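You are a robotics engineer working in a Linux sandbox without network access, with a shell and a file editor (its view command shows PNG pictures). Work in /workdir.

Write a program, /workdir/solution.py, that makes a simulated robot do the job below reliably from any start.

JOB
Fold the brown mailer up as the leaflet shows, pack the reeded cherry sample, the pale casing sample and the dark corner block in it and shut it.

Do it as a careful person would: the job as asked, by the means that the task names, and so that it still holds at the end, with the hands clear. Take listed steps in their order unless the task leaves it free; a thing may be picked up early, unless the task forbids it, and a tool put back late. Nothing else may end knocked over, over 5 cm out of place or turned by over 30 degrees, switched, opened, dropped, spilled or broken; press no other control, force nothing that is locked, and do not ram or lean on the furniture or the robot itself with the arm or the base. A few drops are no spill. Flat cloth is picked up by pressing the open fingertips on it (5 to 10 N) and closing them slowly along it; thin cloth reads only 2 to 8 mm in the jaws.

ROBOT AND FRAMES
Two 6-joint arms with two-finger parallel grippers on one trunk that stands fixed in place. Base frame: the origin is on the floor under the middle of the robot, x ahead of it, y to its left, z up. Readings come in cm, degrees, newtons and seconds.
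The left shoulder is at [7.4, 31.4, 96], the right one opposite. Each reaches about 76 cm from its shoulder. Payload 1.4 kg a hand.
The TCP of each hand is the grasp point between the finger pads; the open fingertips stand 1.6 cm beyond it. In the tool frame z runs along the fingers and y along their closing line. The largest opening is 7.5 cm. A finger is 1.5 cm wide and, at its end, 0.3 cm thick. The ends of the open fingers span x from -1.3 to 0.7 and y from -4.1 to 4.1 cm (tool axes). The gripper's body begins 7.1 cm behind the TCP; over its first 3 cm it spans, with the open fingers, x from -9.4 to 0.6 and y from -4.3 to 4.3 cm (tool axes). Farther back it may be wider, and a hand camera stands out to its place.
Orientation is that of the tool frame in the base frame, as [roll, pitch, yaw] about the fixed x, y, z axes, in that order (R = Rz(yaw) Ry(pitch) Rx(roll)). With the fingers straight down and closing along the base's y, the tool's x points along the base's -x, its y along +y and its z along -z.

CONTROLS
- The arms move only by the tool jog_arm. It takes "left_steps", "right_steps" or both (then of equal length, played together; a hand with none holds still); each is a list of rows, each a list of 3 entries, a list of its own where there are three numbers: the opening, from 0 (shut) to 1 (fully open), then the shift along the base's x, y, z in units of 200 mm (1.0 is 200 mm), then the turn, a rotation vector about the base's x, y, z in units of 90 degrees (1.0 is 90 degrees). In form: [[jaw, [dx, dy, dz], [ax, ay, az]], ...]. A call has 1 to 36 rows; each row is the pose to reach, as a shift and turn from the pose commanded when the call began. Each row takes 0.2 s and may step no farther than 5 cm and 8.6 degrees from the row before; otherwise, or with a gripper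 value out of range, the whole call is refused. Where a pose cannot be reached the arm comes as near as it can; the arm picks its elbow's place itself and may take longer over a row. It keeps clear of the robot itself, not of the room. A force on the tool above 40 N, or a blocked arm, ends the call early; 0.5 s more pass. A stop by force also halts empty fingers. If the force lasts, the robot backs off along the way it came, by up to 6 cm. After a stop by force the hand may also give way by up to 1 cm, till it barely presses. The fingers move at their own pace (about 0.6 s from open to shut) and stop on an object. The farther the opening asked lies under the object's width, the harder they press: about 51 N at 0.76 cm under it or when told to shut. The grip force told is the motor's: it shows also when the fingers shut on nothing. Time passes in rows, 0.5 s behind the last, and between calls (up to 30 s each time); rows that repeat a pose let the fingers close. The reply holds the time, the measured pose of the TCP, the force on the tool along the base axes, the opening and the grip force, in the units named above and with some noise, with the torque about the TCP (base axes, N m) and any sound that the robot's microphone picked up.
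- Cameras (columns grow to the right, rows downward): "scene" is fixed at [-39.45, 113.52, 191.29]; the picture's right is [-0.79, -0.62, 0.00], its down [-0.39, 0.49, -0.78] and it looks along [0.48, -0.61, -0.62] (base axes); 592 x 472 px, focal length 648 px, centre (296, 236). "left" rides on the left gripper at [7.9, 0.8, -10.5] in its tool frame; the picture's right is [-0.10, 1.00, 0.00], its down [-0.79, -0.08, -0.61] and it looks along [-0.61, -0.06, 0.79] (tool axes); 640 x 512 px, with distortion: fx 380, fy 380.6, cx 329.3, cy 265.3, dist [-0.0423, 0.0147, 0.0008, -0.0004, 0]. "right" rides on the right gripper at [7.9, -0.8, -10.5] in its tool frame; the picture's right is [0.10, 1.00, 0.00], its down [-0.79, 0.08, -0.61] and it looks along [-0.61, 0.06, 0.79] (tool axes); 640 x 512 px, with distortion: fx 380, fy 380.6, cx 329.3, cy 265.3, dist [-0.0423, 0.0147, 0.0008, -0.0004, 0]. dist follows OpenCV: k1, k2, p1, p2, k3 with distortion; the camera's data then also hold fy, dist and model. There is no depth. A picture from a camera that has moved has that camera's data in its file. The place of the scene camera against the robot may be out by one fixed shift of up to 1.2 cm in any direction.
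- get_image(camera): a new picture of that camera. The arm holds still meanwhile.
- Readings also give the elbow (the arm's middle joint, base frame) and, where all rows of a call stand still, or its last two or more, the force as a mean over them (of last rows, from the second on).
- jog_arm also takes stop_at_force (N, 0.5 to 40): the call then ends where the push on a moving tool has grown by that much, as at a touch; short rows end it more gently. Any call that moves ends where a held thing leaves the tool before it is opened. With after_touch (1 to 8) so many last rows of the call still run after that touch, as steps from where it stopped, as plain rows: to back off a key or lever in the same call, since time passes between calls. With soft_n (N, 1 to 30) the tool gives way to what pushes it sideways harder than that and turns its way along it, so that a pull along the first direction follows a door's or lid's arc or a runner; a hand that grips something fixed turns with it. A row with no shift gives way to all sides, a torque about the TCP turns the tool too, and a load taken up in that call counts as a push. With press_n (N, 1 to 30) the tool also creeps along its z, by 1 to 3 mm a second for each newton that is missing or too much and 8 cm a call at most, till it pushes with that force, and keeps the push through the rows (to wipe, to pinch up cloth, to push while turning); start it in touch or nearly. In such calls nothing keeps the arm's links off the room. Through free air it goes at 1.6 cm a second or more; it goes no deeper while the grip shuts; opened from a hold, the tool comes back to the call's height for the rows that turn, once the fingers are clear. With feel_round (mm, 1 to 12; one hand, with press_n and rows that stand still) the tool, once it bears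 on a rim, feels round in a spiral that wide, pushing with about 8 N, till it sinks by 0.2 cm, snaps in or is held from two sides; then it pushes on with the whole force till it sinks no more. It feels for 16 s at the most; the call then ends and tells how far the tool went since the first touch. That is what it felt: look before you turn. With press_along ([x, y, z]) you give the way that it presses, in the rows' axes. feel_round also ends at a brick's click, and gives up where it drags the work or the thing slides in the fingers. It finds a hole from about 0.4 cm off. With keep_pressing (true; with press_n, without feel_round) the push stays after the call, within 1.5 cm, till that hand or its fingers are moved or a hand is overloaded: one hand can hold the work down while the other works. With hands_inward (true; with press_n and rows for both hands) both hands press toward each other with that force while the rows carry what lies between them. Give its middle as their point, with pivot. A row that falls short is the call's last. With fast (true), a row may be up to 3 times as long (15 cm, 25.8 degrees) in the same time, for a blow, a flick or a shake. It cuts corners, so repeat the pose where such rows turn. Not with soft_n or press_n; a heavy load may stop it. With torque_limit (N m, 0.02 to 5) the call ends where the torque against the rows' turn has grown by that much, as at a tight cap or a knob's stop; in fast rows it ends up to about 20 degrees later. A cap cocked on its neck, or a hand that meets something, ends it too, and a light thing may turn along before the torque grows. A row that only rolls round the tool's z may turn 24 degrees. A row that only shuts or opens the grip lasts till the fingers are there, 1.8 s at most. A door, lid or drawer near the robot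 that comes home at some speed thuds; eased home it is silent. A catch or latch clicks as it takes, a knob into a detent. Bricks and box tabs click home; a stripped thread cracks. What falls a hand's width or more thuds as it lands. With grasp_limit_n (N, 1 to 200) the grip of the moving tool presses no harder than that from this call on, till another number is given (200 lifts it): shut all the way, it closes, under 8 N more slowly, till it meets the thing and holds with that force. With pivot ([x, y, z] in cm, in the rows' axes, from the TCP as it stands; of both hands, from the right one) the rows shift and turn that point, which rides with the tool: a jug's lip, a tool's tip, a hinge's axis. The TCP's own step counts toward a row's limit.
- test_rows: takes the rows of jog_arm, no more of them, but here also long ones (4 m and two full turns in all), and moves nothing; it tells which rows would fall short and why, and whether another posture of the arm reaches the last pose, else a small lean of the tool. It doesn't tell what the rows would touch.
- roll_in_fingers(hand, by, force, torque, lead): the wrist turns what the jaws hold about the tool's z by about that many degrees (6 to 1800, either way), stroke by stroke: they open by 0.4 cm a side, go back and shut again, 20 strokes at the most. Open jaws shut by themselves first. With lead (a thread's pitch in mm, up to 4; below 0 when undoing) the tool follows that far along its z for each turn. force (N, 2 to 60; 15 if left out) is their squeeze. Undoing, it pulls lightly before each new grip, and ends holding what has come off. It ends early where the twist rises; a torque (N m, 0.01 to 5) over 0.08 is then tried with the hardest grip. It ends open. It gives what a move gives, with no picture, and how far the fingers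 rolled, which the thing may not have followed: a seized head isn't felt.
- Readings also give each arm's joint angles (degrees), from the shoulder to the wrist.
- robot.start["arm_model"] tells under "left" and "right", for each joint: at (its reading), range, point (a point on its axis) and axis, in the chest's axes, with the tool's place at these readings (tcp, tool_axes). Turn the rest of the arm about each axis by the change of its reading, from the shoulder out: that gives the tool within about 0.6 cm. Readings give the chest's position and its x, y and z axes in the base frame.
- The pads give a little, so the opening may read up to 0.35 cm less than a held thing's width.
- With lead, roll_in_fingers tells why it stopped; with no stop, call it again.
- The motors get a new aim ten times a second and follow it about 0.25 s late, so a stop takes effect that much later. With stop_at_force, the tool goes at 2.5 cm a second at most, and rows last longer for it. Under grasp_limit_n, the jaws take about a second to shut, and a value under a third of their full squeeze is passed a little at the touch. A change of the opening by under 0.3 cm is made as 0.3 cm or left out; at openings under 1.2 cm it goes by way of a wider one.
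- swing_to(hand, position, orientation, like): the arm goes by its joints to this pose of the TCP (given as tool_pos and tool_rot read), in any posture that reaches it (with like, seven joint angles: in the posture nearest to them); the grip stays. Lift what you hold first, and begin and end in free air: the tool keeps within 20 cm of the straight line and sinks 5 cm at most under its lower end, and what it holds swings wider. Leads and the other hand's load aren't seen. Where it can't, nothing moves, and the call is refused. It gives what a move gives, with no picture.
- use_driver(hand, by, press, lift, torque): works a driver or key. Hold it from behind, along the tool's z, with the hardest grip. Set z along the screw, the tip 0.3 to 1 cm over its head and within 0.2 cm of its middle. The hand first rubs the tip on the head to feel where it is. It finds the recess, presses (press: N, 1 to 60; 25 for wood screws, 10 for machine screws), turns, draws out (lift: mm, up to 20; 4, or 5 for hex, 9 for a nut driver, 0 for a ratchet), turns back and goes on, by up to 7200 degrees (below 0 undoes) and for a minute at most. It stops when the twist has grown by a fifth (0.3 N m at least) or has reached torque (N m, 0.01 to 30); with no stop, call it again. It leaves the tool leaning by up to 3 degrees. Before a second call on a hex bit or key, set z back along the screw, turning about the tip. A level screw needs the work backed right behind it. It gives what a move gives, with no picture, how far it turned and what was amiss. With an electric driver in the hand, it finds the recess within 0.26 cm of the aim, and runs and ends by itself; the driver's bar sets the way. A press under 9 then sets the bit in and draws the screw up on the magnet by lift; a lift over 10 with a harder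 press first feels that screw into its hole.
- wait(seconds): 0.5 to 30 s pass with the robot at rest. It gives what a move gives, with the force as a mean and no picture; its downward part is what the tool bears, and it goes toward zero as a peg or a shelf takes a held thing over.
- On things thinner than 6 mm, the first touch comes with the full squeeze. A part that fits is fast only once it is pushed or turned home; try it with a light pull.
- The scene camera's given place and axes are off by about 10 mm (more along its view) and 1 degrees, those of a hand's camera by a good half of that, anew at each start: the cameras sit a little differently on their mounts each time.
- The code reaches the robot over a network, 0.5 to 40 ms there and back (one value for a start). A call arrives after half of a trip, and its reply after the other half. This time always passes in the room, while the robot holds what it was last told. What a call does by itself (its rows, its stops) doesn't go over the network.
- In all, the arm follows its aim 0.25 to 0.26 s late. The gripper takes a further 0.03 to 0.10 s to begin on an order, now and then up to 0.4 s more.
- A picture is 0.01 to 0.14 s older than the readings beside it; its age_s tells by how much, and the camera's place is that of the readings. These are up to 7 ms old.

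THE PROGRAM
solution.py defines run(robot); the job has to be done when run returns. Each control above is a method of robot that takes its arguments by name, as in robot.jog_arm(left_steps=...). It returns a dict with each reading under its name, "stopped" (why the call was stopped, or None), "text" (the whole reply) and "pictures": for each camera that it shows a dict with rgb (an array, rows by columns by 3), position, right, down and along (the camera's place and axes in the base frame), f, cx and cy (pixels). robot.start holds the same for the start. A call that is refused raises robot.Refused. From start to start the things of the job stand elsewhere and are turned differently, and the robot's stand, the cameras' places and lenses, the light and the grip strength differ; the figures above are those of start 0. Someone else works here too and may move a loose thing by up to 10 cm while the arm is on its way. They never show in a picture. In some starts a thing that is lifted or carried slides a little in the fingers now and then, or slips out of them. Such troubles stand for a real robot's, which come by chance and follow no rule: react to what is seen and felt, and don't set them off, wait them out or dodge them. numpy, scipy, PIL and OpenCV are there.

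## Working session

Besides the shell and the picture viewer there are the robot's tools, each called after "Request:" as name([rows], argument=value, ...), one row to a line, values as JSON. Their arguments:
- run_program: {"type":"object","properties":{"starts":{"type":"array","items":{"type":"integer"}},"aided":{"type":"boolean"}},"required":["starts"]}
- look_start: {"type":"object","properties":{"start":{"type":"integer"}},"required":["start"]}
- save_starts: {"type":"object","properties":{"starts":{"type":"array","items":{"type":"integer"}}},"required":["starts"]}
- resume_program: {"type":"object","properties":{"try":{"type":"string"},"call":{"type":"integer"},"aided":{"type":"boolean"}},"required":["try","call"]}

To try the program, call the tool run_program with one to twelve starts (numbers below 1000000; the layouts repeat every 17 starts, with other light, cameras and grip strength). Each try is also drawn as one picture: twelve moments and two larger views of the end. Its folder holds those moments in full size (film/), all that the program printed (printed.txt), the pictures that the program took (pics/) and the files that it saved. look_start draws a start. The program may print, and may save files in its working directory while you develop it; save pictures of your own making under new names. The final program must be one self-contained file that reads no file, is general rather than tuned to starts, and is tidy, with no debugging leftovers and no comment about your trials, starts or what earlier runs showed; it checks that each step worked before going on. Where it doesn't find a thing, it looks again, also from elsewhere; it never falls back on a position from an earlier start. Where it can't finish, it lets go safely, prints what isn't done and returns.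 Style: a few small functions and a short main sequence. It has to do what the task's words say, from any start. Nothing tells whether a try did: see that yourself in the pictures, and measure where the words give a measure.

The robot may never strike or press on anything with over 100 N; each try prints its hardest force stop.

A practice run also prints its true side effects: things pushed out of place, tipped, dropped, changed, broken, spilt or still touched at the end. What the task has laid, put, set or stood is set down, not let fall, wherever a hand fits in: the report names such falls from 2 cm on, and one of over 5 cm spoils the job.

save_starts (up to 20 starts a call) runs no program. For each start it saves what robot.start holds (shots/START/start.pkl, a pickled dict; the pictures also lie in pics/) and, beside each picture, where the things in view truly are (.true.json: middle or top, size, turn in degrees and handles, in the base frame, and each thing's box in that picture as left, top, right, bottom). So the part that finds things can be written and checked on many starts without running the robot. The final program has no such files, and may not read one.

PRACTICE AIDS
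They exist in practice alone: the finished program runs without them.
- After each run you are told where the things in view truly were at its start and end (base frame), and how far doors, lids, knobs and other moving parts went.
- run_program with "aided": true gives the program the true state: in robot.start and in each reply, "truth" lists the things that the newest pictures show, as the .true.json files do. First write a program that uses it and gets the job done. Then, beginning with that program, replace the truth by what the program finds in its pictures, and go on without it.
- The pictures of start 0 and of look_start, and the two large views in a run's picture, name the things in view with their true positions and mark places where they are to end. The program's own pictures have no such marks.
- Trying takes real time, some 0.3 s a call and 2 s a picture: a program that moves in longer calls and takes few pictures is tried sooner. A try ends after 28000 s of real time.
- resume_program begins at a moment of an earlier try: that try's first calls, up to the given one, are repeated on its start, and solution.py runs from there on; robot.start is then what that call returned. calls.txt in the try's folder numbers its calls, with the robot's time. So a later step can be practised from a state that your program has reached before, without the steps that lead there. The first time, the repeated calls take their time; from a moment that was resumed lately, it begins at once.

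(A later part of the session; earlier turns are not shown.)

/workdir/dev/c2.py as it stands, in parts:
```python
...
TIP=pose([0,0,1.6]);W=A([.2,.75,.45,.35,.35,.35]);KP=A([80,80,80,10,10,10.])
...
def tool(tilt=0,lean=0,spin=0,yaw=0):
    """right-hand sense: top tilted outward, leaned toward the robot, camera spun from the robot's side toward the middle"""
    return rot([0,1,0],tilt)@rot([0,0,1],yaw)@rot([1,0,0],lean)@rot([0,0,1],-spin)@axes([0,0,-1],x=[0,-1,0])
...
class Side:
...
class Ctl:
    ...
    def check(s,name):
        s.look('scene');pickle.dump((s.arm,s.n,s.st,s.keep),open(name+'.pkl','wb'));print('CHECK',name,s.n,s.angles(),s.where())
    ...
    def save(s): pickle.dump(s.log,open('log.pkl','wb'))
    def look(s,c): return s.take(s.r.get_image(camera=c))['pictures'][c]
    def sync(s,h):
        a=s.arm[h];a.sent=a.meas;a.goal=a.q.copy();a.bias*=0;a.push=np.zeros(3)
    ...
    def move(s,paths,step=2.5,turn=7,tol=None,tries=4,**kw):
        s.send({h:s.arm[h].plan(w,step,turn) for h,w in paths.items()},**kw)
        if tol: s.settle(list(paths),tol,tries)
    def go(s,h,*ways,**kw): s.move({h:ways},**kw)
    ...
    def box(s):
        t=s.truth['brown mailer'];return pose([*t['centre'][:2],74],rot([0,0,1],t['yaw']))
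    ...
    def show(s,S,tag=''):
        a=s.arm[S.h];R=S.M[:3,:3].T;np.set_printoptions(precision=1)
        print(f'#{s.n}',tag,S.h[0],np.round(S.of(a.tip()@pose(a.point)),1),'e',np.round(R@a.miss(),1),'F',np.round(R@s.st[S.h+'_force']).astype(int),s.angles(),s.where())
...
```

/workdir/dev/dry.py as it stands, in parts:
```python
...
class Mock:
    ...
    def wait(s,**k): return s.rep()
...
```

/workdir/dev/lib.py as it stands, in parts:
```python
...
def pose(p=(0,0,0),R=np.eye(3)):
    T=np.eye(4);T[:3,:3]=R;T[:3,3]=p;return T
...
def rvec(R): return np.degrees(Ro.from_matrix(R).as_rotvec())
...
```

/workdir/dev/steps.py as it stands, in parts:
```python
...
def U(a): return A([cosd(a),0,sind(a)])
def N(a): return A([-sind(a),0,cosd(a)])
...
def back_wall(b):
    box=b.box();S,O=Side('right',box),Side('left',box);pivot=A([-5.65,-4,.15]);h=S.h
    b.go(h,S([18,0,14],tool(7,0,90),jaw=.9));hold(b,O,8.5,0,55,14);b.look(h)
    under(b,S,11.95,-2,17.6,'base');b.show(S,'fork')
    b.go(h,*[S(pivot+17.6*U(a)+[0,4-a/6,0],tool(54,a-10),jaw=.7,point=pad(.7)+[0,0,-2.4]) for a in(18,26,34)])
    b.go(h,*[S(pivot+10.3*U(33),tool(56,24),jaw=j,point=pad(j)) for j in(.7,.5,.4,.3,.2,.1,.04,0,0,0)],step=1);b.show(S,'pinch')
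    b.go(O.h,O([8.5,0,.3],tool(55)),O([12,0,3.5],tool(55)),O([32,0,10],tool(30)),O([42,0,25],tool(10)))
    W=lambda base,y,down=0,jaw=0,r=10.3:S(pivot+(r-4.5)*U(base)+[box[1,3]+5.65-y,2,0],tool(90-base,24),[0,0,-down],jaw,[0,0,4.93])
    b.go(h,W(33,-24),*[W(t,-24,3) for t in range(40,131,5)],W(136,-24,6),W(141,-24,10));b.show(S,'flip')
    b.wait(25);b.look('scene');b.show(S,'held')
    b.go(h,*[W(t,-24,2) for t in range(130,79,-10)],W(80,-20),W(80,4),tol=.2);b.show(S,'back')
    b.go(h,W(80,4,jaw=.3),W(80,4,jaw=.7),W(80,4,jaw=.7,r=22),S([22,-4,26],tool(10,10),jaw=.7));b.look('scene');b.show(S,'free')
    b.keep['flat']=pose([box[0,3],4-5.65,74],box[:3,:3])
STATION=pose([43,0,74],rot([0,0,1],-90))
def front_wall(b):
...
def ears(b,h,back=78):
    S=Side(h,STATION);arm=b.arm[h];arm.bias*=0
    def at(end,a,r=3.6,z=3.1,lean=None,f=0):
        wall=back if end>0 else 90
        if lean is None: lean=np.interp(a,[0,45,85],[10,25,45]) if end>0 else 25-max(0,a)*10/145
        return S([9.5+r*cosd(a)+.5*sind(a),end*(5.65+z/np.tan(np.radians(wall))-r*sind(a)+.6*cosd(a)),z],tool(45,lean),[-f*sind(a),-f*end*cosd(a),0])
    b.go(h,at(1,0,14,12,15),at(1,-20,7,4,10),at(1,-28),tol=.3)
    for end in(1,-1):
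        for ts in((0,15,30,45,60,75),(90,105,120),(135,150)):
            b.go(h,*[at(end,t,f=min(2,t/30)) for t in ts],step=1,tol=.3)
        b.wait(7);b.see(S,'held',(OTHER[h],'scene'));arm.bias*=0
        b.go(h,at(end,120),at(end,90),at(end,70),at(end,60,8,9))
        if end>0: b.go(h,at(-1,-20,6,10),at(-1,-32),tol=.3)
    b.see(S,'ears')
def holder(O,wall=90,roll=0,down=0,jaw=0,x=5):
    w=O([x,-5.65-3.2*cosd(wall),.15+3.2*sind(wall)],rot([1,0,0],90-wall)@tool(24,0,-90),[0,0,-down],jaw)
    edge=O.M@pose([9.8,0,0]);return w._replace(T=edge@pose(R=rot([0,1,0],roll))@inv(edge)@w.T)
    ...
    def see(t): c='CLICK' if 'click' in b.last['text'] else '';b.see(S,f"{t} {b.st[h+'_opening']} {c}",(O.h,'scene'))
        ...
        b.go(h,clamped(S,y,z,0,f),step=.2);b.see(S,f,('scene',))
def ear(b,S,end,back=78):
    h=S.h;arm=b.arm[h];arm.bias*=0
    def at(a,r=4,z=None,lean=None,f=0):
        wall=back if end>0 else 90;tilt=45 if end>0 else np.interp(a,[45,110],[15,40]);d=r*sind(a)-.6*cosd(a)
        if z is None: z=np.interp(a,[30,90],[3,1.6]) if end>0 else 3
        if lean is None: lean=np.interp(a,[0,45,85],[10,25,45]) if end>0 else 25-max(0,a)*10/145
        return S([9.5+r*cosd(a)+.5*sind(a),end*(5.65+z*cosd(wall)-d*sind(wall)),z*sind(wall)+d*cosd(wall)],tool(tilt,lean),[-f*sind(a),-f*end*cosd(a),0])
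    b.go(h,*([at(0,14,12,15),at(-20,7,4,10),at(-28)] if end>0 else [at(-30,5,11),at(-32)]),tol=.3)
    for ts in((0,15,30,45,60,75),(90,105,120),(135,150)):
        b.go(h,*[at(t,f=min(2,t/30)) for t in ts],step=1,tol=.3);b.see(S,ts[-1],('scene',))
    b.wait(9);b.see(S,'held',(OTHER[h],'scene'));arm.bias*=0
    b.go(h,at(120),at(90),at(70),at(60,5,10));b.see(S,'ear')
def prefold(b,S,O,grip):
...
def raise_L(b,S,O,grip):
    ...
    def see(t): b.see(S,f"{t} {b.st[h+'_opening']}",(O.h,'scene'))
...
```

Request:
resume_program(try="060_start16", call=143, aided=true)

```text
start 16: the program ran to its end; ended at 285 s after 33 calls; force stops 1, the hardest at 45 N; side effects: sample box front is still touched; sample box right side is still touched; sample box right inner is still touched; picture: runs/062_start16/film.png
truly, at the start (base frame, cm): brown mailer middle [41.6, -4.5, 74.1], turned -86.0 degrees; reeded cherry sample middle [33.2, 26.8, 74.9], turned 104.0 degrees; brown mailer inside top [42.0, -4.5, 74.3], turned -86.0 degrees; pale casing sample middle [57.8, 17.8, 74.9], turned -105.0 degrees; dark corner block middle [48.6, -40.5, 74.9], turned -137.0 degrees; brown mailer right front ear middle [33.8, -17.1, 74.1], turned to -0.0 degrees (shut 90.0, open 0.0); brown mailer right outer wall middle [42.5, -17.5, 74.1], turned to -0.0 degrees (shut 90.0, open 0.0); brown mailer right wall top middle [42.8, -20.9, 74.1], turned to 0.0 degrees (shut 90.0, open 0.0); brown mailer right inner wall middle [43.1, -24.4, 74.1], turned to 0.0 degrees (shut 90.0, open 0.0); brown mailer front wall middle [32.8, -5.2, 74.1], turned to 0.0 degrees (shut 90.0, open 0.0); brown mailer right back ear middle [51.1, -15.8, 74.1], turned to 0.0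 degrees (shut 90.0, open 0.0); brown mailer left front ear middle [32.0, 6.8, 74.1], turned to -0.0 degrees (shut 90.0, open 0.0); brown mailer left inner wall middle [40.1, 15.4, 74.1], turned to 0.0 degrees (shut 90.0, open 0.0); brown mailer left wall top middle [40.3, 11.9, 74.1], turned to 0.0 degrees (shut 90.0, open 0.0); brown mailer left outer wall middle [40.6, 8.5, 74.1], turned to -0.0 degrees (shut 90.0, open 0.0); brown mailer back wall middle [50.4, -3.8, 74.1], turned to -0.0 degrees (shut 90.0, open 0.0)
truly, at the end (base frame, cm): brown mailer middle [44.9, 0.8, 74.2], turned -85.0 degrees; reeded cherry sample middle [32.8, 28.0, 74.9], turned 115.0 degrees; brown mailer inside top [45.3, 0.8, 74.3], turned -85.0 degrees; dark corner block middle [48.6, -40.5, 74.9], turned -137.0 degrees; brown mailer right wall top middle [45.7, -8.6, 80.5], turned to 85.8 degrees (shut 90.0, open 0.0); brown mailer right inner wall middle [45.4, -5.2, 80.4], turned to 4.8 degrees (shut 90.0, open 0.0); brown mailer right outer wall middle [45.7, -9.0, 77.3], turned to 91.0 degrees (shut 90.0, open 0.0); brown mailer right front ear middle [42.2, -8.1, 77.2], turned to 111.3 degrees (shut 90.0, open 0.0); brown mailer left front ear middle [38.2, 12.2, 77.2], turned to 0.1 degrees (shut 90.0, open 0.0); brown mailer front wall middle [39.2, 0.3, 77.3], turned to 88.5 degrees (shut 90.0, open 0.0); brown mailer right back ear middle [50.5, -6.6, 77.6], turned to 132.3 degrees (shut 90.0, open 0.0); brown mailer left outer wall middle [43.8, 13.7, 74.2], turned to 0.6 degrees (shut 90.0, open 0.0); brown mailer right lid wing middle [55.6, -9.4, 85.2], turned to 0.2 degrees (shut 90.0, open 0.0); brown mailer back wall middle [51.6, 1.3, 77.1], turned to 69.5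 degrees (shut 90.0, open 0.0); brown mailer lid middle [54.7, 1.6, 85.2], turned to 0.0 degrees (shut 90.0, open 0.0); brown mailer left back ear middle [50.6, 13.3, 77.0], turned to 0.1 degrees (shut 90.0, open 0.0)
truly, parts that move: brown mailer right front ear turns from 90 (shut) to 0 (open) degrees: -0 at the start, -0 to 134.4 on the way, 111.3 at the end; brown mailer right outer wall turns from 90 (shut) to 0 (open) degrees: -0 at the start, -0 to 91.4 on the way, 91 at the end; brown mailer right wall top turns from 90 (shut) to 0 (open) degrees: 0 at the start, 0 to 87.8 on the way, 85.8 at the end; brown mailer right inner wall turns from 90 (shut) to 0 (open) degrees: 0 at the start, 0 to 10.2 on the way, 4.8 at the end; brown mailer front wall turns from 90 (shut) to 0 (open) degrees: 0 at the start, 0 to 90.2 on the way, 88.5 at the end; brown mailer right back ear turns from 90 (shut) to 0 (open) degrees: 0 at the start, 0 to 136.4 on the way, 132.3 at the end; brown mailer left front ear turns from 90 (shut) to 0 (open) degrees: -0 at the start, -0 to 0.1 on the way, 0.1 at the end; brown mailer left inner wall turns from 90 (shut) to 0 (open) degrees: 0 at the start, 0 to 1.3 on the way, 1.3 at the end
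#148 vee 5.98 r [12.9  0.2  3.4] e [ 0.  -0.1 -0.1] F [1 0 1] bw=63 fw=90 rbe=89 rfe=93 row=57 rwt=83 box[43.1, -0.4, 74.1] y-89 t0
#154 70 4.18 r [11.3  0.1  4.1] e [-0.1 -0.2  0. ] F [ 0  1 -1] bw=63 fw=90 rbe=89 rfe=93 riw=2 row=73 rwt=88 box[43.1, -0.4, 74.1] y-89 t0
#157 80 4.22 r [10.7  0.1  4.4] e [-0.  -0.2  0.1] F [ 2 -1  0] bw=64 fw=90 rbe=106 rfe=93 riw=2 row=81 rwt=88 box[43.1, -0.4, 74.1] y-89 t0
#161 90 4.22 r [9.8 0.1 4.3] e [-0.1 -0.2  0.1] F [ 5 -5  6] bw=67 fw=90 rbe=126 rfe=93 riw=2 row=90 rwt=86 box[43.1, -0.4, 74.1] y-89 t0
#168 30 3.88 r [9.3 1.1 4.6] e [-0.7  0.7  1. ] F [ 6 -9 22] bw=68 fw=90 rbe=131 rfe=118 riw=10 row=91 rwt=83 box[43.8, 0.2, 74.1] y-87 t0
#175 60 3.06 r [9.  1.7 4.5] e [-1.   1.4  1.5] F [  4 -11  35] bw=68 fw=89 rbe=136 rfe=124 riw=7 row=91 rwt=87 box[44.6, 0.6, 74.1] y-85 t0
TROUBLE call 176: stopped in row 2 (right hand): the force on the tool passed its limit at 45 N (the readings are from after the stop); the commanded pose is now the measured one
```

```bash
cd /workdir
python - <<'E'
s=open('dev/steps.py').read()
s=s.replace("def ear(b,S,end,back=78):","def ear(b,S,end,back=78,top=132):")
s=s.replace("""(90,105,120),(135,150)):
        b.go(h,*[at(t,f=min(2,t/30)) for t in ts],step=1,tol=.3);b.see(S,ts[-1],('scene',))""","""(90,105),(120,top)):
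        b.go(h,*[at(t,f=min(2,t/30)) for t in ts],step=1,tol=.3)""")
s=s.replace("b.go(h,at(120),at(90),at(70),at(60,5,10));b.see(S,'ear')","b.go(h,at(110),at(90),at(70),at(60,5,10));b.see(S,'ear')")
open('dev/steps.py','w').write(s)
E
grep -n "HALF" dev/vis.py | head -3; sed -n 1,14p dev/vis.py | cut -c1-900
cat > solution.py <<'E'
import sys; sys.path.insert(0,'/workdir/dev')
from steps import *
def run(robot):
    b=Ctl(robot,resume='059_start16/o2');h='right'
    try:
        b.look('scene');box=b.box();S=Side(h,box);O=Side('left',STATION);grip=holder(O,90,0,4)
        ear(b,S,1,78);b.check('bear')
        prefold(b,S,O,grip)
        S=Side(h,b.box());ear(b,S,-1);b.check('ears')
        S=Side(h,b.box());raise_L(b,S,O,grip);b.check('L')
    except Trouble as e: print('TROUBLE',e)
    b.save()
E
python dev/dry.py 059_start16/o2 2>&1 | tail -12
```

```text
4:HALF=[(0,-10.9),(.55,-11.05),(.92,-11.45),(1.05,-11.95),(9.5,-11.95),(9.5,-11.75),(12.3,-11.6),(14.75,-10.1),(14.75,-6.4),(14.35,-5.98),(14.35,-5.78),(16.13,-5.78),(16.13,-5.35),(23,-5.05),(23,-4),(23.25,-3.9),(23.25,-2),(23,-1.9),(23,1.9),(23.25,2),(23.25,3.9),(23,4),(23,5.05),(16.13,5.35),(16.13,5.78),(14.35,5.78),(14.35,5.98),(14.75,6.4),(14.75,10.1),(12.3,11.6),(9.5,11.75),(9.5,12.4),(11,13.1),(12.1,14),(13,15.1),(14.15,17),(14.15,20.4),(8.7,22.15),(8.7,22.93),(8.2,22.93),(8.2,26.5),(7.93,27.5),(7.2,28.23),(6.2,28.5),(0,28.5)]
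8:    for poly in (HALF,SLOT,[(x,-y) for x,y in SLOT[::-1]]):
from lib import *
from scipy.optimize import least_squares
from scipy.ndimage import map_coordinates
HALF=[(0,-10.9),(.55,-11.05),(.92,-11.45),(1.05,-11.95),(9.5,-11.95),(9.5,-11.75),(12.3,-11.6),(14.75,-10.1),(14.75,-6.4),(14.35,-5.98),(14.35,-5.78),(16.13,-5.78),(16.13,-5.35),(23,-5.05),(23,-4),(23.25,-3.9),(23.25,-2),(23,-1.9),(23,1.9),(23.25,2),(23.25,3.9),(23,4),(23,5.05),(16.13,5.35),(16.13,5.78),(14.35,5.78),(14.35,5.98),(14.75,6.4),(14.75,10.1),(12.3,11.6),(9.5,11.75),(9.5,12.4),(11,13.1),(12.1,14),(13,15.1),(14.15,17),(14.15,20.4),(8.7,22.15),(8.7,22.93),(8.2,22.93),(8.2,26.5),(7.93,27.5),(7.2,28.23),(6.2,28.5),(0,28.5)]
SLOT=[(8.9,1.75),(8.9,4.15),(9.4,4.15),(9.4,1.75),(8.9,1.75)]
def samples(step=.5):
    P=[];N=[];S=[];k=0
    for poly in (HALF,SLOT,[(x,-y) for x,y in SLOT[::-1]]):
        for a,b in zip(A(poly[:-1],float),A(poly[1:],float)):
            l=np.linalg.norm(b-a);k+=1
            if l<.55: continue
            d=(b-a)/l;n=max(1,int(l/step))
            for t in (np.arange(n)+.5)/n:
                p=a+d*l*t
dry done
```

Request:
resume_program(try="059_start16", call=55, aided=true)

```text
start 16: the program ran to its end; ended at 254 s after 75 calls; force stops 0; side effects: sample box front is still touched; picture: runs/063_start16/film.png
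truly, at the start (base frame, cm): brown mailer middle [41.6, -4.5, 74.1], turned -86.0 degrees; reeded cherry sample middle [33.2, 26.8, 74.9], turned 104.0 degrees; brown mailer inside top [42.0, -4.5, 74.3], turned -86.0 degrees; pale casing sample middle [57.8, 17.8, 74.9], turned -105.0 degrees; dark corner block middle [48.6, -40.5, 74.9], turned -137.0 degrees; brown mailer right front ear middle [33.8, -17.1, 74.1], turned to -0.0 degrees (shut 90.0, open 0.0); brown mailer right outer wall middle [42.5, -17.5, 74.1], turned to -0.0 degrees (shut 90.0, open 0.0); brown mailer right wall top middle [42.8, -20.9, 74.1], turned to 0.0 degrees (shut 90.0, open 0.0); brown mailer right inner wall middle [43.1, -24.4, 74.1], turned to 0.0 degrees (shut 90.0, open 0.0); brown mailer front wall middle [32.8, -5.2, 74.1], turned to 0.0 degrees (shut 90.0, open 0.0); brown mailer right back ear middle [51.1, -15.8, 74.1], turned to 0.0 degrees (shut 90.0, open 0.0); brown mailer left front ear middle [32.0, 6.8, 74.1], turned to -0.0 degrees (shut 90.0, open 0.0); brown mailer left inner wall middle [40.1, 15.4, 74.1], turned to 0.0 degrees (shut 90.0, open 0.0); brown mailer left wall top middle [40.3, 11.9, 74.1], turned to 0.0 degrees (shut 90.0, open 0.0); brown mailer left outer wall middle [40.6, 8.5, 74.1], turned to -0.0 degrees (shut 90.0, open 0.0); brown mailer back wall middle [50.4, -3.8, 74.1], turned to -0.0 degrees (shut 90.0, open 0.0)
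truly, at the end (base frame, cm): brown mailer middle [43.2, -0.4, 74.2], turned -89.0 degrees; brown mailer inside top [43.6, -0.4, 74.3], turned -89.0 degrees; dark corner block middle [48.6, -40.5, 74.9], turned -137.0 degrees; brown mailer right wall top middle [43.4, -14.0, 79.3], turned to 67.6 degrees (shut 90.0, open 0.0); brown mailer left front ear middle [37.3, 11.5, 77.2], turned to 0.1 degrees (shut 90.0, open 0.0); brown mailer right outer wall middle [43.4, -12.2, 76.6], turned to 50.9 degrees (shut 90.0, open 0.0); brown mailer front wall middle [37.5, -0.5, 77.3], turned to 89.9 degrees (shut 90.0, open 0.0); brown mailer right inner wall middle [43.4, -12.3, 82.3], turned to 1.1 degrees (shut 90.0, open 0.0); brown mailer right front ear middle [40.2, -10.1, 77.2], turned to 86.5 degrees (shut 90.0, open 0.0); brown mailer right back ear middle [47.8, -10.3, 77.8], turned to 77.2 degrees (shut 90.0, open 0.0); brown mailer left outer wall middle [42.9, 12.6, 74.2], turned to 0.8 degrees (shut 90.0, open 0.0); brown mailer left back ear middle [49.6, 11.8, 77.0], turned to 0.1 degrees (shut 90.0, open 0.0); brown mailer right lid wing middle [53.2, -11.2, 85.2], turned to 0.2 degrees (shut 90.0, open 0.0); brown mailer back wall middle [49.9, -0.2, 77.1], turned to 69.2 degrees (shut 90.0, open 0.0); brown mailer left lid wing middle [52.8, 10.9, 85.2], turned to 0.1 degrees (shut 90.0, open 0.0); brown mailer lid middle [53.0, -0.2, 85.2], turned to 0.1 degrees (shut 90.0, open 0.0)
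truly, parts that move: brown mailer right front ear turns from 90 (shut) to 0 (open) degrees: -0 at the start, -0.1 to 135 on the way, 86.5 at the end; brown mailer right outer wall turns from 90 (shut) to 0 (open) degrees: -0 at the start, -1.1 to 90.4 on the way, 50.9 at the end; brown mailer right wall top turns from 90 (shut) to 0 (open) degrees: 0 at the start, 0 to 138.5 on the way, 67.6 at the end; brown mailer right inner wall turns from 90 (shut) to 0 (open) degrees: 0 at the start, 0 to 14.1 on the way, 1.1 at the end; brown mailer front wall turns from 90 (shut) to 0 (open) degrees: 0 at the start, -1.9 to 89.9 on the way, 89.9 at the end; brown mailer right back ear turns from 90 (shut) to 0 (open) degrees: 0 at the start, 0 to 136.4 on the way, 77.2 at the end; brown mailer left front ear turns from 90 (shut) to 0 (open) degrees: -0 at the start, -0 to 0.1 on the way, 0.1 at the end; brown mailer left inner wall turns from 90 (shut) to 0 (open) degrees: 0 at the start, 0 to 0 on the way, -0 at the end
#68 held r [7.2 2.8 2.5] e [-0.   0.2  0.2] F [ 0  1 -2] bw=68 fw=90 rbe=132 box[42.9, -0.8, 74.2] y-90 t0
#72 ear r [12.5  3.7 10.5] e [ 0.  -0.1 -0.1] F [-1 -2 -2] bw=68 fw=90 rbe=77 box[42.8, -0.8, 74.2] y-90 t0
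CHECK bear 73 bw=68 fw=90 rbe=77 box[42.8, -0.8, 74.2] y-90 t0
#78 50 r [19.7 -0.1  2.8] e [ 0.4 -0.1 -0.6] F [ 3  3 -5] bw=68 fw=88 rbe=77 riw=14 row=3 rwt=23 box[43.2, -0.5, 74.3] y-89 t2
#84 held r [12.1 -0.2  2.5] e [-0.2 -0.2 -0. ] F [1 0 0] bw=68 fw=90 rbe=84 riw=8 rwt=138 box[43.0, -0.1, 74.3] y-89 t1
#88 strip r [21.8 -0.   9.8] e [-0.2 -0.  -0.2] F [-1 -1 -2] bw=68 fw=90 rbe=77 rwt=82 box[43.0, -0.1, 74.3] y-89 t1
#98 held r [ 7.2 -2.5  2.9] e [ 0.  -0.2 -0.1] F [ 1 -2  2] bw=69 fw=90 rbe=77 rfe=135 riw=2 rwt=91 box[43.1, -0.1, 74.3] y-88 t1
#102 ear r [12.4 -1.7 10. ] e [ 0. -0.  0.] F [ 0  0 -1] fw=90 rbe=77 rfe=80 rwt=82 box[43.1, -0.1, 74.3] y-88 t1
CHECK ears 103 fw=90 rbe=77 rfe=80 rwt=82 box[43.1, -0.1, 74.3] y-88 t1
#110 45 r [13.8 -0.3  2.4] e [ 0.4 -0.3 -0.7] F [ 1  3 -5] bw=69 fw=88 rbe=77 rfe=83 row=38 rwt=81 box[43.3, -0.7, 74.4] y-89 t1
#116 60 r [12.3 -0.1  4.1] e [-0.1 -0.1  0.1] F [1 1 0] fw=89 rbe=79 rfe=87 row=67 rwt=81 box[43.3, -0.5, 74.2] y-89 t1
#120 75 r [11.2  0.1  4.7] e [-0.2  0.1  0.2] F [ 1 -2  2] fw=89 rbe=87 rfe=89 row=81 rwt=76 box[43.3, -0.5, 74.2] y-89 t1
#123 90 r [10.2 -0.1  4.6] e [ 0.  -0.1 -0.2] F [ 3  0 -2] fw=90 rbe=104 rfe=90 row=90 rwt=68 box[43.2, -0.4, 74.2] y-89 t0
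#126 held r [10.2 -0.1  4.6] e [ 0.  -0.1 -0.1] F [3 1 0] fw=90 rbe=104 rfe=90 row=90 rwt=68 box[43.2, -0.3, 74.2] y-89 t0
#129 L r [16.9 -0.1  3.8] e [-0.1 -0.1 -0.2] F [-1 -1 -3] bw=69 fw=90 rbe=77 rfe=86 row=51 rwt=68 box[43.2, -0.4, 74.2] y-89 t0
CHECK L 130 bw=69 fw=90 rbe=77 rfe=86 row=51 rwt=68 box[43.2, -0.4, 74.2] y-89 t0
```

```bash
cd /workdir
cat > solution.py <<'E'
import sys; sys.path.insert(0,'/workdir/dev')
from steps import *
def run(robot):
    b=Ctl(robot,resume='059_start16/ell')
    try:
        box=b.keep['flat'];S=Side('left',box);h=S.h;pivot=A([5.65,-5,.15]);b.arm[h].bias*=0
        W=lambda base,wall,r=3.2,jaw=0,down=0:S(pivot+11.3*U(180-base)+r*U(180-base-wall),tool(base+wall-90,24),[0,0,-down],jaw)
        b.go(h,W(80,0,13,.8),W(80,0,3.2,.8),tol=.2)
        b.go(h,*[W(80,0,jaw=j) for j in(.6,.4,.2,.1,0,0,0)])
        b.go(h,W(70,0),W(60,0),*[W(60*(1-t),90*t) for t in(.2,.4,.6,.8,1)],W(0,90,down=2),turn=4,step=1.5)
        for ws in((100,110,120,130),(140,),(148,),(155,),(160,)):
            b.go(h,*[W(0,w,down=6) for w in ws],turn=4,tol=.3,tries=2);b.see(S,ws[-1],('left','scene'));print(b.st['left_moment'])
        b.wait(10);b.see(S,'held',('left','scene'))
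        b.go(h,*[W(0,w,down=2) for w in(140,120,100,90)],turn=4);b.go(h,W(0,90,jaw=.6),W(0,90,jaw=.6),W(0,90,jaw=.6),W(0,90,12,jaw=.6));b.see(S,'free',('left','scene'))
    except Trouble as e: print('TROUBLE',e)
    b.save()
E
python dev/dry.py 059_start16/ell 2>&1 | tail -5
```

```text
[-0.02, -0.09, 0.05]
[-0.02, -0.09, 0.05]
  near left 0.28 [ 34.  54. 138. -84.  59.  68.]
[-0.02, -0.09, 0.05]
dry done
```

Request:
resume_program(try="059_start16", call=48, aided=true)

```text
start 16: the program ran to its end; ended at 181 s after 33 calls; force stops 0; side effects: none; picture: runs/064_start16/film.png
truly, at the start (base frame, cm): brown mailer middle [41.6, -4.5, 74.1], turned -86.0 degrees; reeded cherry sample middle [33.2, 26.8, 74.9], turned 104.0 degrees; brown mailer inside top [42.0, -4.5, 74.3], turned -86.0 degrees; pale casing sample middle [57.8, 17.8, 74.9], turned -105.0 degrees; dark corner block middle [48.6, -40.5, 74.9], turned -137.0 degrees; brown mailer right front ear middle [33.8, -17.1, 74.1], turned to -0.0 degrees (shut 90.0, open 0.0); brown mailer right outer wall middle [42.5, -17.5, 74.1], turned to -0.0 degrees (shut 90.0, open 0.0); brown mailer right wall top middle [42.8, -20.9, 74.1], turned to 0.0 degrees (shut 90.0, open 0.0); brown mailer right inner wall middle [43.1, -24.4, 74.1], turned to 0.0 degrees (shut 90.0, open 0.0); brown mailer front wall middle [32.8, -5.2, 74.1], turned to 0.0 degrees (shut 90.0, open 0.0); brown mailer right back ear middle [51.1, -15.8, 74.1], turned to 0.0 degrees (shut 90.0, open 0.0); brown mailer left front ear middle [32.0, 6.8, 74.1], turned to -0.0 degrees (shut 90.0, open 0.0); brown mailer left inner wall middle [40.1, 15.4, 74.1], turned to 0.0 degrees (shut 90.0, open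 0.0); brown mailer left wall top middle [40.3, 11.9, 74.1], turned to 0.0 degrees (shut 90.0, open 0.0); brown mailer left outer wall middle [40.6, 8.5, 74.1], turned to -0.0 degrees (shut 90.0, open 0.0); brown mailer back wall middle [50.4, -3.8, 74.1], turned to -0.0 degrees (shut 90.0, open 0.0)
truly, at the end (base frame, cm): brown mailer middle [42.6, -1.1, 74.1], turned 1.0 degrees; brown mailer inside top [42.6, -0.7, 74.3], turned 1.0 degrees; pale casing sample middle [57.6, 20.7, 74.9], turned -109.0 degrees; dark corner block middle [48.6, -40.5, 74.9], turned -137.0 degrees; brown mailer left front ear middle [31.0, -8.1, 77.2], turned to -29.6 degrees (shut 90.0, open 0.0); brown mailer front wall middle [42.6, -6.7, 77.3], turned to 90.4 degrees (shut 90.0, open 0.0); brown mailer left outer wall middle [29.6, -1.3, 74.2], turned to 0.5 degrees (shut 90.0, open 0.0); brown mailer left wall top middle [26.1, -1.3, 74.2], turned to -0.0 degrees (shut 90.0, open 0.0); brown mailer left back ear middle [30.5, 6.5, 76.3], turned to 0.1 degrees (shut 90.0, open 0.0); brown mailer back wall middle [42.5, 6.8, 76.4], turned to 44.7 degrees (shut 90.0, open 0.0); brown mailer left inner wall middle [22.7, -1.3, 74.2], turned to -0.0 degrees (shut 90.0, open 0.0); brown mailer left lid wing middle [31.4, 12.9, 82.4], turned to -0.0 degrees (shut 90.0, open 0.0); brown mailer right front ear middle [54.3, -7.9, 77.2], turned to -29.6 degrees (shut 90.0, open 0.0); brown mailer lid middle [42.4, 13.0, 82.3], turned to -1.4 degrees (shut 90.0, open 0.0); brown mailer right outer wall middle [55.6, -1.0, 74.2], turned to 0.1 degrees (shut 90.0, open 0.0); brown mailer right back ear middle [54.5, 6.8, 76.3], turned to -0.0 degrees (shut 90.0, open 0.0)
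truly, parts that move: brown mailer right front ear turns from 90 (shut) to 0 (open) degrees: -0 at the start, -54.6 to 0.1 on the way, -29.6 at the end; brown mailer right outer wall turns from 90 (shut) to 0 (open) degrees: -0 at the start, -1.1 to 1 on the way, 0.1 at the end; brown mailer right wall top turns from 90 (shut) to 0 (open) degrees: 0 at the start, 0 to 0 on the way, 0 at the end; brown mailer right inner wall turns from 90 (shut) to 0 (open) degrees: 0 at the start, 0 to 0 on the way, 0 at the end; brown mailer front wall turns from 90 (shut) to 0 (open) degrees: 0 at the start, -1.9 to 155.2 on the way, 90.4 at the end; brown mailer right back ear turns from 90 (shut) to 0 (open) degrees: 0 at the start, 0 to 0.1 on the way, -0 at the end; brown mailer left front ear turns from 90 (shut) to 0 (open) degrees: -0 at the start, -54.6 to 0.1 on the way, -29.6 at the end; brown mailer left inner wall turns from 90 (shut) to 0 (open) degrees: 0 at the start, 0 to 0 on the way, -0 at the end
  near left 0.15 [ 60.  59.  42.  84. 125.  55.]
#56 130 l [-3.3 -5.4  2.2] e [ 0.3 -0.4 -0.4] F [ 3 -3  8] bw=69 fw=129 box[42.0, -1.3, 74.1] y-2 t0
[0.01, -0.32, 0.09]
#61 140 l [-3.  -5.2  1.9] e [ 0.2 -0.2 -0.3] F [ 0 -1  3] bw=58 fw=139 lfe=-6 rfe=-6 box[42.1, -1.3, 74.2] y-2 t0
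[0.15, -0.26, -0.11]
#64 148 l [-2.8 -5.1  2. ] e [ 0.1 -0.1  0.1] F [ 1 -2 11] bw=50 fw=144 lfe=-13 rfe=-13 box[42.3, -1.4, 74.4] y-1 t3
[0.71, -0.16, 0.13]
#69 155 l [-3.  -4.8  2.1] e [-0.2  0.2  0.6] F [-1  1  5] bw=41 fw=149 lfe=-30 rfe=-30 box[42.7, -1.7, 74.7] y-1 t5
[0.36, 0.08, -0.11]
  near left 0.28 [ 34.  54. 138. -84.  59.  68.]
#74 160 l [-2.9 -4.7  1.7] e [-0.3  0.2  0.4] F [-3  0  9] bw=36 fw=153 lfe=-45 l=-2 rfe=-45 box[42.8, -1.9, 74.6] y-2 t4
[0.29, -0.16, -0.13]
#77 held l [-2.7 -4.9  1.2] e [-0.1  0.1 -0.1] F [-2  0  9] bw=32 fw=155 lfe=-55 l=-2 rfe=-55 box[42.7, -1.7, 74.3] y-3 t2
#81 free l [-5.2 -4.9 11.7] e [ 0.4  0.1 -0.5] F [ 0  1 -3] bw=45 fw=90 lfe=-30 rfe=-30 box[42.6, -1.1, 74.1] y1 t0
```

```bash
cd /workdir
cat > solution.py <<'E'
import sys; sys.path.insert(0,'/workdir/dev')
from steps import *
def run(robot):
    b=Ctl(robot,resume='059_start16/ell')
    box=pose([42,-5,94]);S,O=Side('right',box),Side('left',box)
    def row(h,w):
        T=w.T@inv(TIP);c=b.arm[h].sent;return [[0.,((T[:3,3]-c[:3,3])/20).tolist(),(rvec(T[:3,:3]@c[:3,:3].T)/90).tolist()]]
    for tr,tl,dz in((60,55,0),(60,35,0),(45,45,0),(20,20,0)):
        out=[]
        for d in(3,5,7,9,11,13):
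            r=robot.test_rows(right_steps=row('right',S([d/2,0,0],tool(tr,24))),left_steps=row('left',O([d/2,0,dz],tool(tl,20))))
            out.append(r['text'][:110])
        print(tr,tl);print('\n'.join(f'  {d} {o}' for d,o in zip((3,5,7,9,11,13),out)))
E
```

```text
(no output)
```

Request:
resume_program(try="059_start16", call=48, aided=true)

```text
start 16: the program ran to its end; ended at 139 s after 24 calls; force stops 0; side effects: none; picture: runs/065_start16/film.png
truly, at the start (base frame, cm): brown mailer middle [41.6, -4.5, 74.1], turned -86.0 degrees; reeded cherry sample middle [33.2, 26.8, 74.9], turned 104.0 degrees; brown mailer inside top [42.0, -4.5, 74.3], turned -86.0 degrees; pale casing sample middle [57.8, 17.8, 74.9], turned -105.0 degrees; dark corner block middle [48.6, -40.5, 74.9], turned -137.0 degrees; brown mailer right front ear middle [33.8, -17.1, 74.1], turned to -0.0 degrees (shut 90.0, open 0.0); brown mailer right outer wall middle [42.5, -17.5, 74.1], turned to -0.0 degrees (shut 90.0, open 0.0); brown mailer right wall top middle [42.8, -20.9, 74.1], turned to 0.0 degrees (shut 90.0, open 0.0); brown mailer right inner wall middle [43.1, -24.4, 74.1], turned to 0.0 degrees (shut 90.0, open 0.0); brown mailer front wall middle [32.8, -5.2, 74.1], turned to 0.0 degrees (shut 90.0, open 0.0); brown mailer right back ear middle [51.1, -15.8, 74.1], turned to 0.0 degrees (shut 90.0, open 0.0); brown mailer left front ear middle [32.0, 6.8, 74.1], turned to -0.0 degrees (shut 90.0, open 0.0); brown mailer left inner wall middle [40.1, 15.4, 74.1], turned to 0.0 degrees (shut 90.0, open 0.0); brown mailer left wall top middle [40.3, 11.9, 74.1], turned to 0.0 degrees (shut 90.0, open 0.0); brown mailer left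 outer wall middle [40.6, 8.5, 74.1], turned to -0.0 degrees (shut 90.0, open 0.0); brown mailer back wall middle [50.4, -3.8, 74.1], turned to -0.0 degrees (shut 90.0, open 0.0)
truly, at the end (base frame, cm): brown mailer middle [42.1, 2.1, 79.6], turned 0.0 degrees; reeded cherry sample middle [32.9, 27.8, 74.9], turned 113.0 degrees; brown mailer inside top [42.1, 2.3, 79.3], turned 0.0 degrees; pale casing sample middle [57.6, 20.7, 74.9], turned -109.0 degrees; dark corner block middle [48.6, -40.5, 74.9], turned -137.0 degrees; brown mailer tuck flap middle [42.2, 23.6, 74.2], turned to 0.9 degrees (shut 90.0, open 0.0); brown mailer lid middle [42.2, 15.4, 74.2], turned to 0.2 degrees (shut 90.0, open 0.0); brown mailer right lid wing middle [53.2, 15.3, 74.2], turned to 0.2 degrees (shut 90.0, open 0.0); brown mailer front wall middle [42.1, -0.3, 88.1], turned to -1.2 degrees (shut 90.0, open 0.0); brown mailer left front ear middle [30.1, -0.2, 88.0], turned to 0.1 degrees (shut 90.0, open 0.0); brown mailer back wall middle [42.1, 6.7, 74.2], turned to 74.4 degrees (shut 90.0, open 0.0); brown mailer right front ear middle [54.1, -0.4, 88.0], turned to 0.1 degrees (shut 90.0, open 0.0); brown mailer right back ear middle [54.1, 6.5, 74.2], turned to -0.0 degrees (shut 90.0, open 0.0); brown mailer right outer wall middle [55.1, 1.9, 79.6], turned to -0.9 degrees (shut 90.0, open 0.0); brown mailer left outer wall middle [29.1, 2.1, 79.6], turned to -1.0 degrees (shut 90.0, open 0.0); brown mailer right wall top middle [58.6, 1.9, 79.6], turned to 0.0 degrees (shut 90.0, open 0.0)
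truly, parts that move: brown mailer right front ear turns from 90 (shut) to 0 (open) degrees: -0 at the start, -0 to 0.1 on the way, 0.1 at the end; brown mailer right outer wall turns from 90 (shut) to 0 (open) degrees: -0 at the start, -0.9 to -0 on the way, -0.9 at the end; brown mailer right wall top turns from 90 (shut) to 0 (open) degrees: 0 at the start, 0 to 0 on the way, 0 at the end; brown mailer right inner wall turns from 90 (shut) to 0 (open) degrees: 0 at the start, 0 to 0 on the way, 0 at the end; brown mailer front wall turns from 90 (shut) to 0 (open) degrees: 0 at the start, -1.2 to 0 on the way, -1.2 at the end; brown mailer right back ear turns from 90 (shut) to 0 (open) degrees: 0 at the start, 0 to 0 on the way, -0 at the end; brown mailer left front ear turns from 90 (shut) to 0 (open) degrees: -0 at the start, -0 to 0.1 on the way, 0.1 at the end; brown mailer left inner wall turns from 90 (shut) to 0 (open) degrees: 0 at the start, 0 to 0 on the way, 0 at the end
60 55
  3 every row is in reach
  5 every row is in reach
  7 every row is in reach
  9 every row is in reach
  11 every row is in reach
  13 every row is in reach
60 35
  3 every row is in reach
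  5 every row is in reach
  7 every row is in reach
  9 every row is in reach
  11 every row is in reach
  13 every row is in reach
45 45
  3 every row is in reach
  5 every row is in reach
  7 every row is in reach
  9 every row is in reach
  11 every row is in reach
  13 every row is in reach
20 20
  3 every row is in reach
  5 every row is in reach
  7 every row is in reach
  9 every row is in reach
  11 every row is in reach
  13 every row is in reach
```

```bash
cd /workdir; cat > solution.py <<'E'
import sys; sys.path.insert(0,'/workdir/dev')
from steps import *
def run(robot):
    b=Ctl(robot,resume='059_start16/ell')
    box=pose([42,0,102]);S,O=Side('right',box),Side('left',box)
    b.move({'right':[S([15,0,4],tool(20,20))],'left':[O([25,0,4],tool(20,20))]})
    for tr,tl in((60,55),(60,35),(35,35)):
        for d in(22,14,12,10,8,6,4,3):
            sent={h:b.arm[h].sent for h in H}
            try: b.move({'right':[S([d/2,0,0],tool(tr,24))],'left':[O([d/2,0,0],tool(tl,20))]})
            except (Trouble,robot.Refused) as e:
                print(tr,tl,d,type(e).__name__,str(e)[:200])
                for h in H:
                    b.sync(h)
                    if not isinstance(e,Trouble): b.arm[h].sent=sent[h]
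                break
        else: print(tr,tl,'all ok',b.st['left_tool_pos'],b.st['right_tool_pos'])
E
```

```text
(no output)
```

Request:
resume_program(try="059_start16", call=48, aided=true)

```text
start 16: the program ran to its end; ended at 161 s after 25 calls; force stops 0; side effects: none; picture: runs/066_start16/film.png
truly, at the start (base frame, cm): brown mailer middle [41.6, -4.5, 74.1], turned -86.0 degrees; reeded cherry sample middle [33.2, 26.8, 74.9], turned 104.0 degrees; brown mailer inside top [42.0, -4.5, 74.3], turned -86.0 degrees; pale casing sample middle [57.8, 17.8, 74.9], turned -105.0 degrees; dark corner block middle [48.6, -40.5, 74.9], turned -137.0 degrees; brown mailer right front ear middle [33.8, -17.1, 74.1], turned to -0.0 degrees (shut 90.0, open 0.0); brown mailer right outer wall middle [42.5, -17.5, 74.1], turned to -0.0 degrees (shut 90.0, open 0.0); brown mailer right wall top middle [42.8, -20.9, 74.1], turned to 0.0 degrees (shut 90.0, open 0.0); brown mailer right inner wall middle [43.1, -24.4, 74.1], turned to 0.0 degrees (shut 90.0, open 0.0); brown mailer front wall middle [32.8, -5.2, 74.1], turned to 0.0 degrees (shut 90.0, open 0.0); brown mailer right back ear middle [51.1, -15.8, 74.1], turned to 0.0 degrees (shut 90.0, open 0.0); brown mailer left front ear middle [32.0, 6.8, 74.1], turned to -0.0 degrees (shut 90.0, open 0.0); brown mailer left inner wall middle [40.1, 15.4, 74.1], turned to 0.0 degrees (shut 90.0, open 0.0); brown mailer left wall top middle [40.3, 11.9, 74.1], turned to 0.0 degrees (shut 90.0, open 0.0); brown mailer left outer wall middle [40.6, 8.5, 74.1], turned to -0.0 degrees (shut 90.0, open 0.0); brown mailer back wall middle [50.4, -3.8, 74.1], turned to -0.0 degrees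 (shut 90.0, open 0.0)
truly, at the end (base frame, cm): brown mailer middle [42.1, 2.1, 79.6], turned 0.0 degrees; reeded cherry sample middle [32.9, 27.8, 74.9], turned 113.0 degrees; brown mailer inside top [42.1, 2.3, 79.3], turned 0.0 degrees; pale casing sample middle [57.6, 20.7, 74.9], turned -109.0 degrees; dark corner block middle [48.6, -40.5, 74.9], turned -137.0 degrees; brown mailer front wall middle [42.1, -0.3, 88.1], turned to -1.2 degrees (shut 90.0, open 0.0); brown mailer left front ear middle [30.1, -0.2, 88.0], turned to 0.1 degrees (shut 90.0, open 0.0); brown mailer right front ear middle [54.1, -0.4, 88.0], turned to 0.1 degrees (shut 90.0, open 0.0); brown mailer left outer wall middle [29.1, 2.1, 79.6], turned to -1.0 degrees (shut 90.0, open 0.0); brown mailer right outer wall middle [55.1, 1.9, 79.6], turned to -0.9 degrees (shut 90.0, open 0.0); brown mailer left wall top middle [25.6, 2.1, 79.6], turned to -0.0 degrees (shut 90.0, open 0.0); brown mailer back wall middle [42.1, 6.7, 74.2], turned to 74.4 degrees (shut 90.0, open 0.0); brown mailer right wall top middle [58.6, 1.9, 79.6], turned to 0.0 degrees (shut 90.0, open 0.0); brown mailer left inner wall middle [22.2, 2.0, 79.6], turned to -0.0 degrees (shut 90.0, open 0.0); brown mailer right inner wall middle [62.0, 1.8, 79.6], turned to -0.0 degrees (shut 90.0, open 0.0); brown mailer lid middle [42.2, 15.4, 74.2], turned to 0.2 degrees (shut 90.0, open 0.0)
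truly, parts that move: brown mailer right front ear turns from 90 (shut) to 0 (open) degrees: -0 at the start, -0 to 0.1 on the way, 0.1 at the end; brown mailer right outer wall turns from 90 (shut) to 0 (open) degrees: -0 at the start, -0.9 to -0 on the way, -0.9 at the end; brown mailer right wall top turns from 90 (shut) to 0 (open) degrees: 0 at the start, 0 to 0 on the way, 0 at the end; brown mailer right inner wall turns from 90 (shut) to 0 (open) degrees: 0 at the start, 0 to 0 on the way, -0 at the end; brown mailer front wall turns from 90 (shut) to 0 (open) degrees: 0 at the start, -1.2 to 0 on the way, -1.2 at the end; brown mailer right back ear turns from 90 (shut) to 0 (open) degrees: 0 at the start, 0 to 0 on the way, -0 at the end; brown mailer left front ear turns from 90 (shut) to 0 (open) degrees: -0 at the start, -0 to 0.1 on the way, 0.1 at the end; brown mailer left inner wall turns from 90 (shut) to 0 (open) degrees: 0 at the start, 0 to 0 on the way, -0 at the end
60 55 all ok [40.14, 2.12, 104.65] [39.9, -2.3, 103.55]
60 35 all ok [40.57, 1.48, 104.98] [40.07, -2.23, 103.68]
35 35 all ok [40.58, 1.37, 104.98] [40.39, -1.44, 104.2]
```

```bash
cd /workdir
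python - <<'E'
s=open('dev/steps.py').read()
a=s.index("    b.go(h,W(33,-24),*[W(t,-24,3)");e=s.index("STATION=")
s=s[:a]+'''    b.go(h,W(33,-24),*[W(t,-24,3) for t in range(40,131,5)],W(135,-24,5));b.wait(6)
    b.go(h,*[W(t,-24,2) for t in range(130,69,-10)],W(70,-20),W(70,2),*[W(t,2,1) for t in(60,45,35,25)],tol=.2);b.see(S,'low',('scene',))
    b.keep['box']=box
def back_over(b,base=25,r=4.8):
    box=b.keep['box'];S,O=Side('right',box),Side('left',box);y=2;h=S.h;b.arm[O.h].bias*=0
    hinge=A([box[1,3]-y,-2,.15]);mirror=A([-hinge[0],-3.5,.15])
    W=lambda base,push=(0,0,0),jaw=0,r=10.3:S(hinge+r*U(base)+[0,-2,0],tool(90-base,24),push,jaw)
    P=lambda wall,f=0,off=.2:O(mirror+r*U(wall-base)-off*N(wall-base),tool(np.interp(wall,[80,150],[60,45]),20),f*N(wall-base))
    b.go(O.h,O(mirror+[22,0,6],tool(55,20)),O(mirror+[12,0,3.5],tool(60,20)),P(70),tol=.3)
    for ws in((80,90,100),(110,120,130),(138,145),(151,156),(160,)):
        fs=[np.interp(w,[70,130,158],[0,10,16]) for w in ws]
        b.move({O.h:[P(w,f) for w,f in zip(ws,fs)],h:[W(base,.3*f*N(base)-[.7*f*sind(w-base),0,2]) for w,f in zip(ws,fs)]},step=.5,tol=.3,tries=2)
        b.see(O,ws[-1],('scene',));b.show(S)
    b.wait(12);b.see(O,'held',H+('scene',))
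    for a in b.arm.values(): a.bias*=0
    b.move({O.h:[P(140,7),P(120,4),P(100),P(80),O(mirror+[14,0,4],tool(60,20)),O(mirror+[30,0,8],tool(40,20)),O(mirror+[40,0,25],tool(10,10))],h:[W(base,[-5,0,-1]),W(base,[-3,0,-1]),W(base,[0,0,-1])]})
    b.see(S,'let go',('scene',))
    b.go(h,*[W(t,[0,0,-1]) for t in(40,55,70,86)],tol=.2)
    b.go(h,W(86,jaw=.3),W(86,jaw=.7),W(86,jaw=.7),W(86,jaw=.7,r=22),S([22,-4,26],tool(10,10),jaw=.7));b.see(S,'free',('scene',))
    b.keep['flat']=pose([box[0,3],y-5.65,74],box[:3,:3])
'''+s[e:]
open('dev/steps.py','w').write(s)
E
cat > solution.py <<'E'
import sys; sys.path.insert(0,'/workdir/dev')
from steps import *
def run(robot):
    b=Ctl(robot,resume='033_start16/o1')
    try:
        back_wall(b);b.check('low');back_over(b);b.check('ell')
    except Trouble as e: print('TROUBLE',e)
    b.save()
E
python dev/dry.py 033_start16/o1 2>&1 | tail -12
```

```text
under 0
dry done
```

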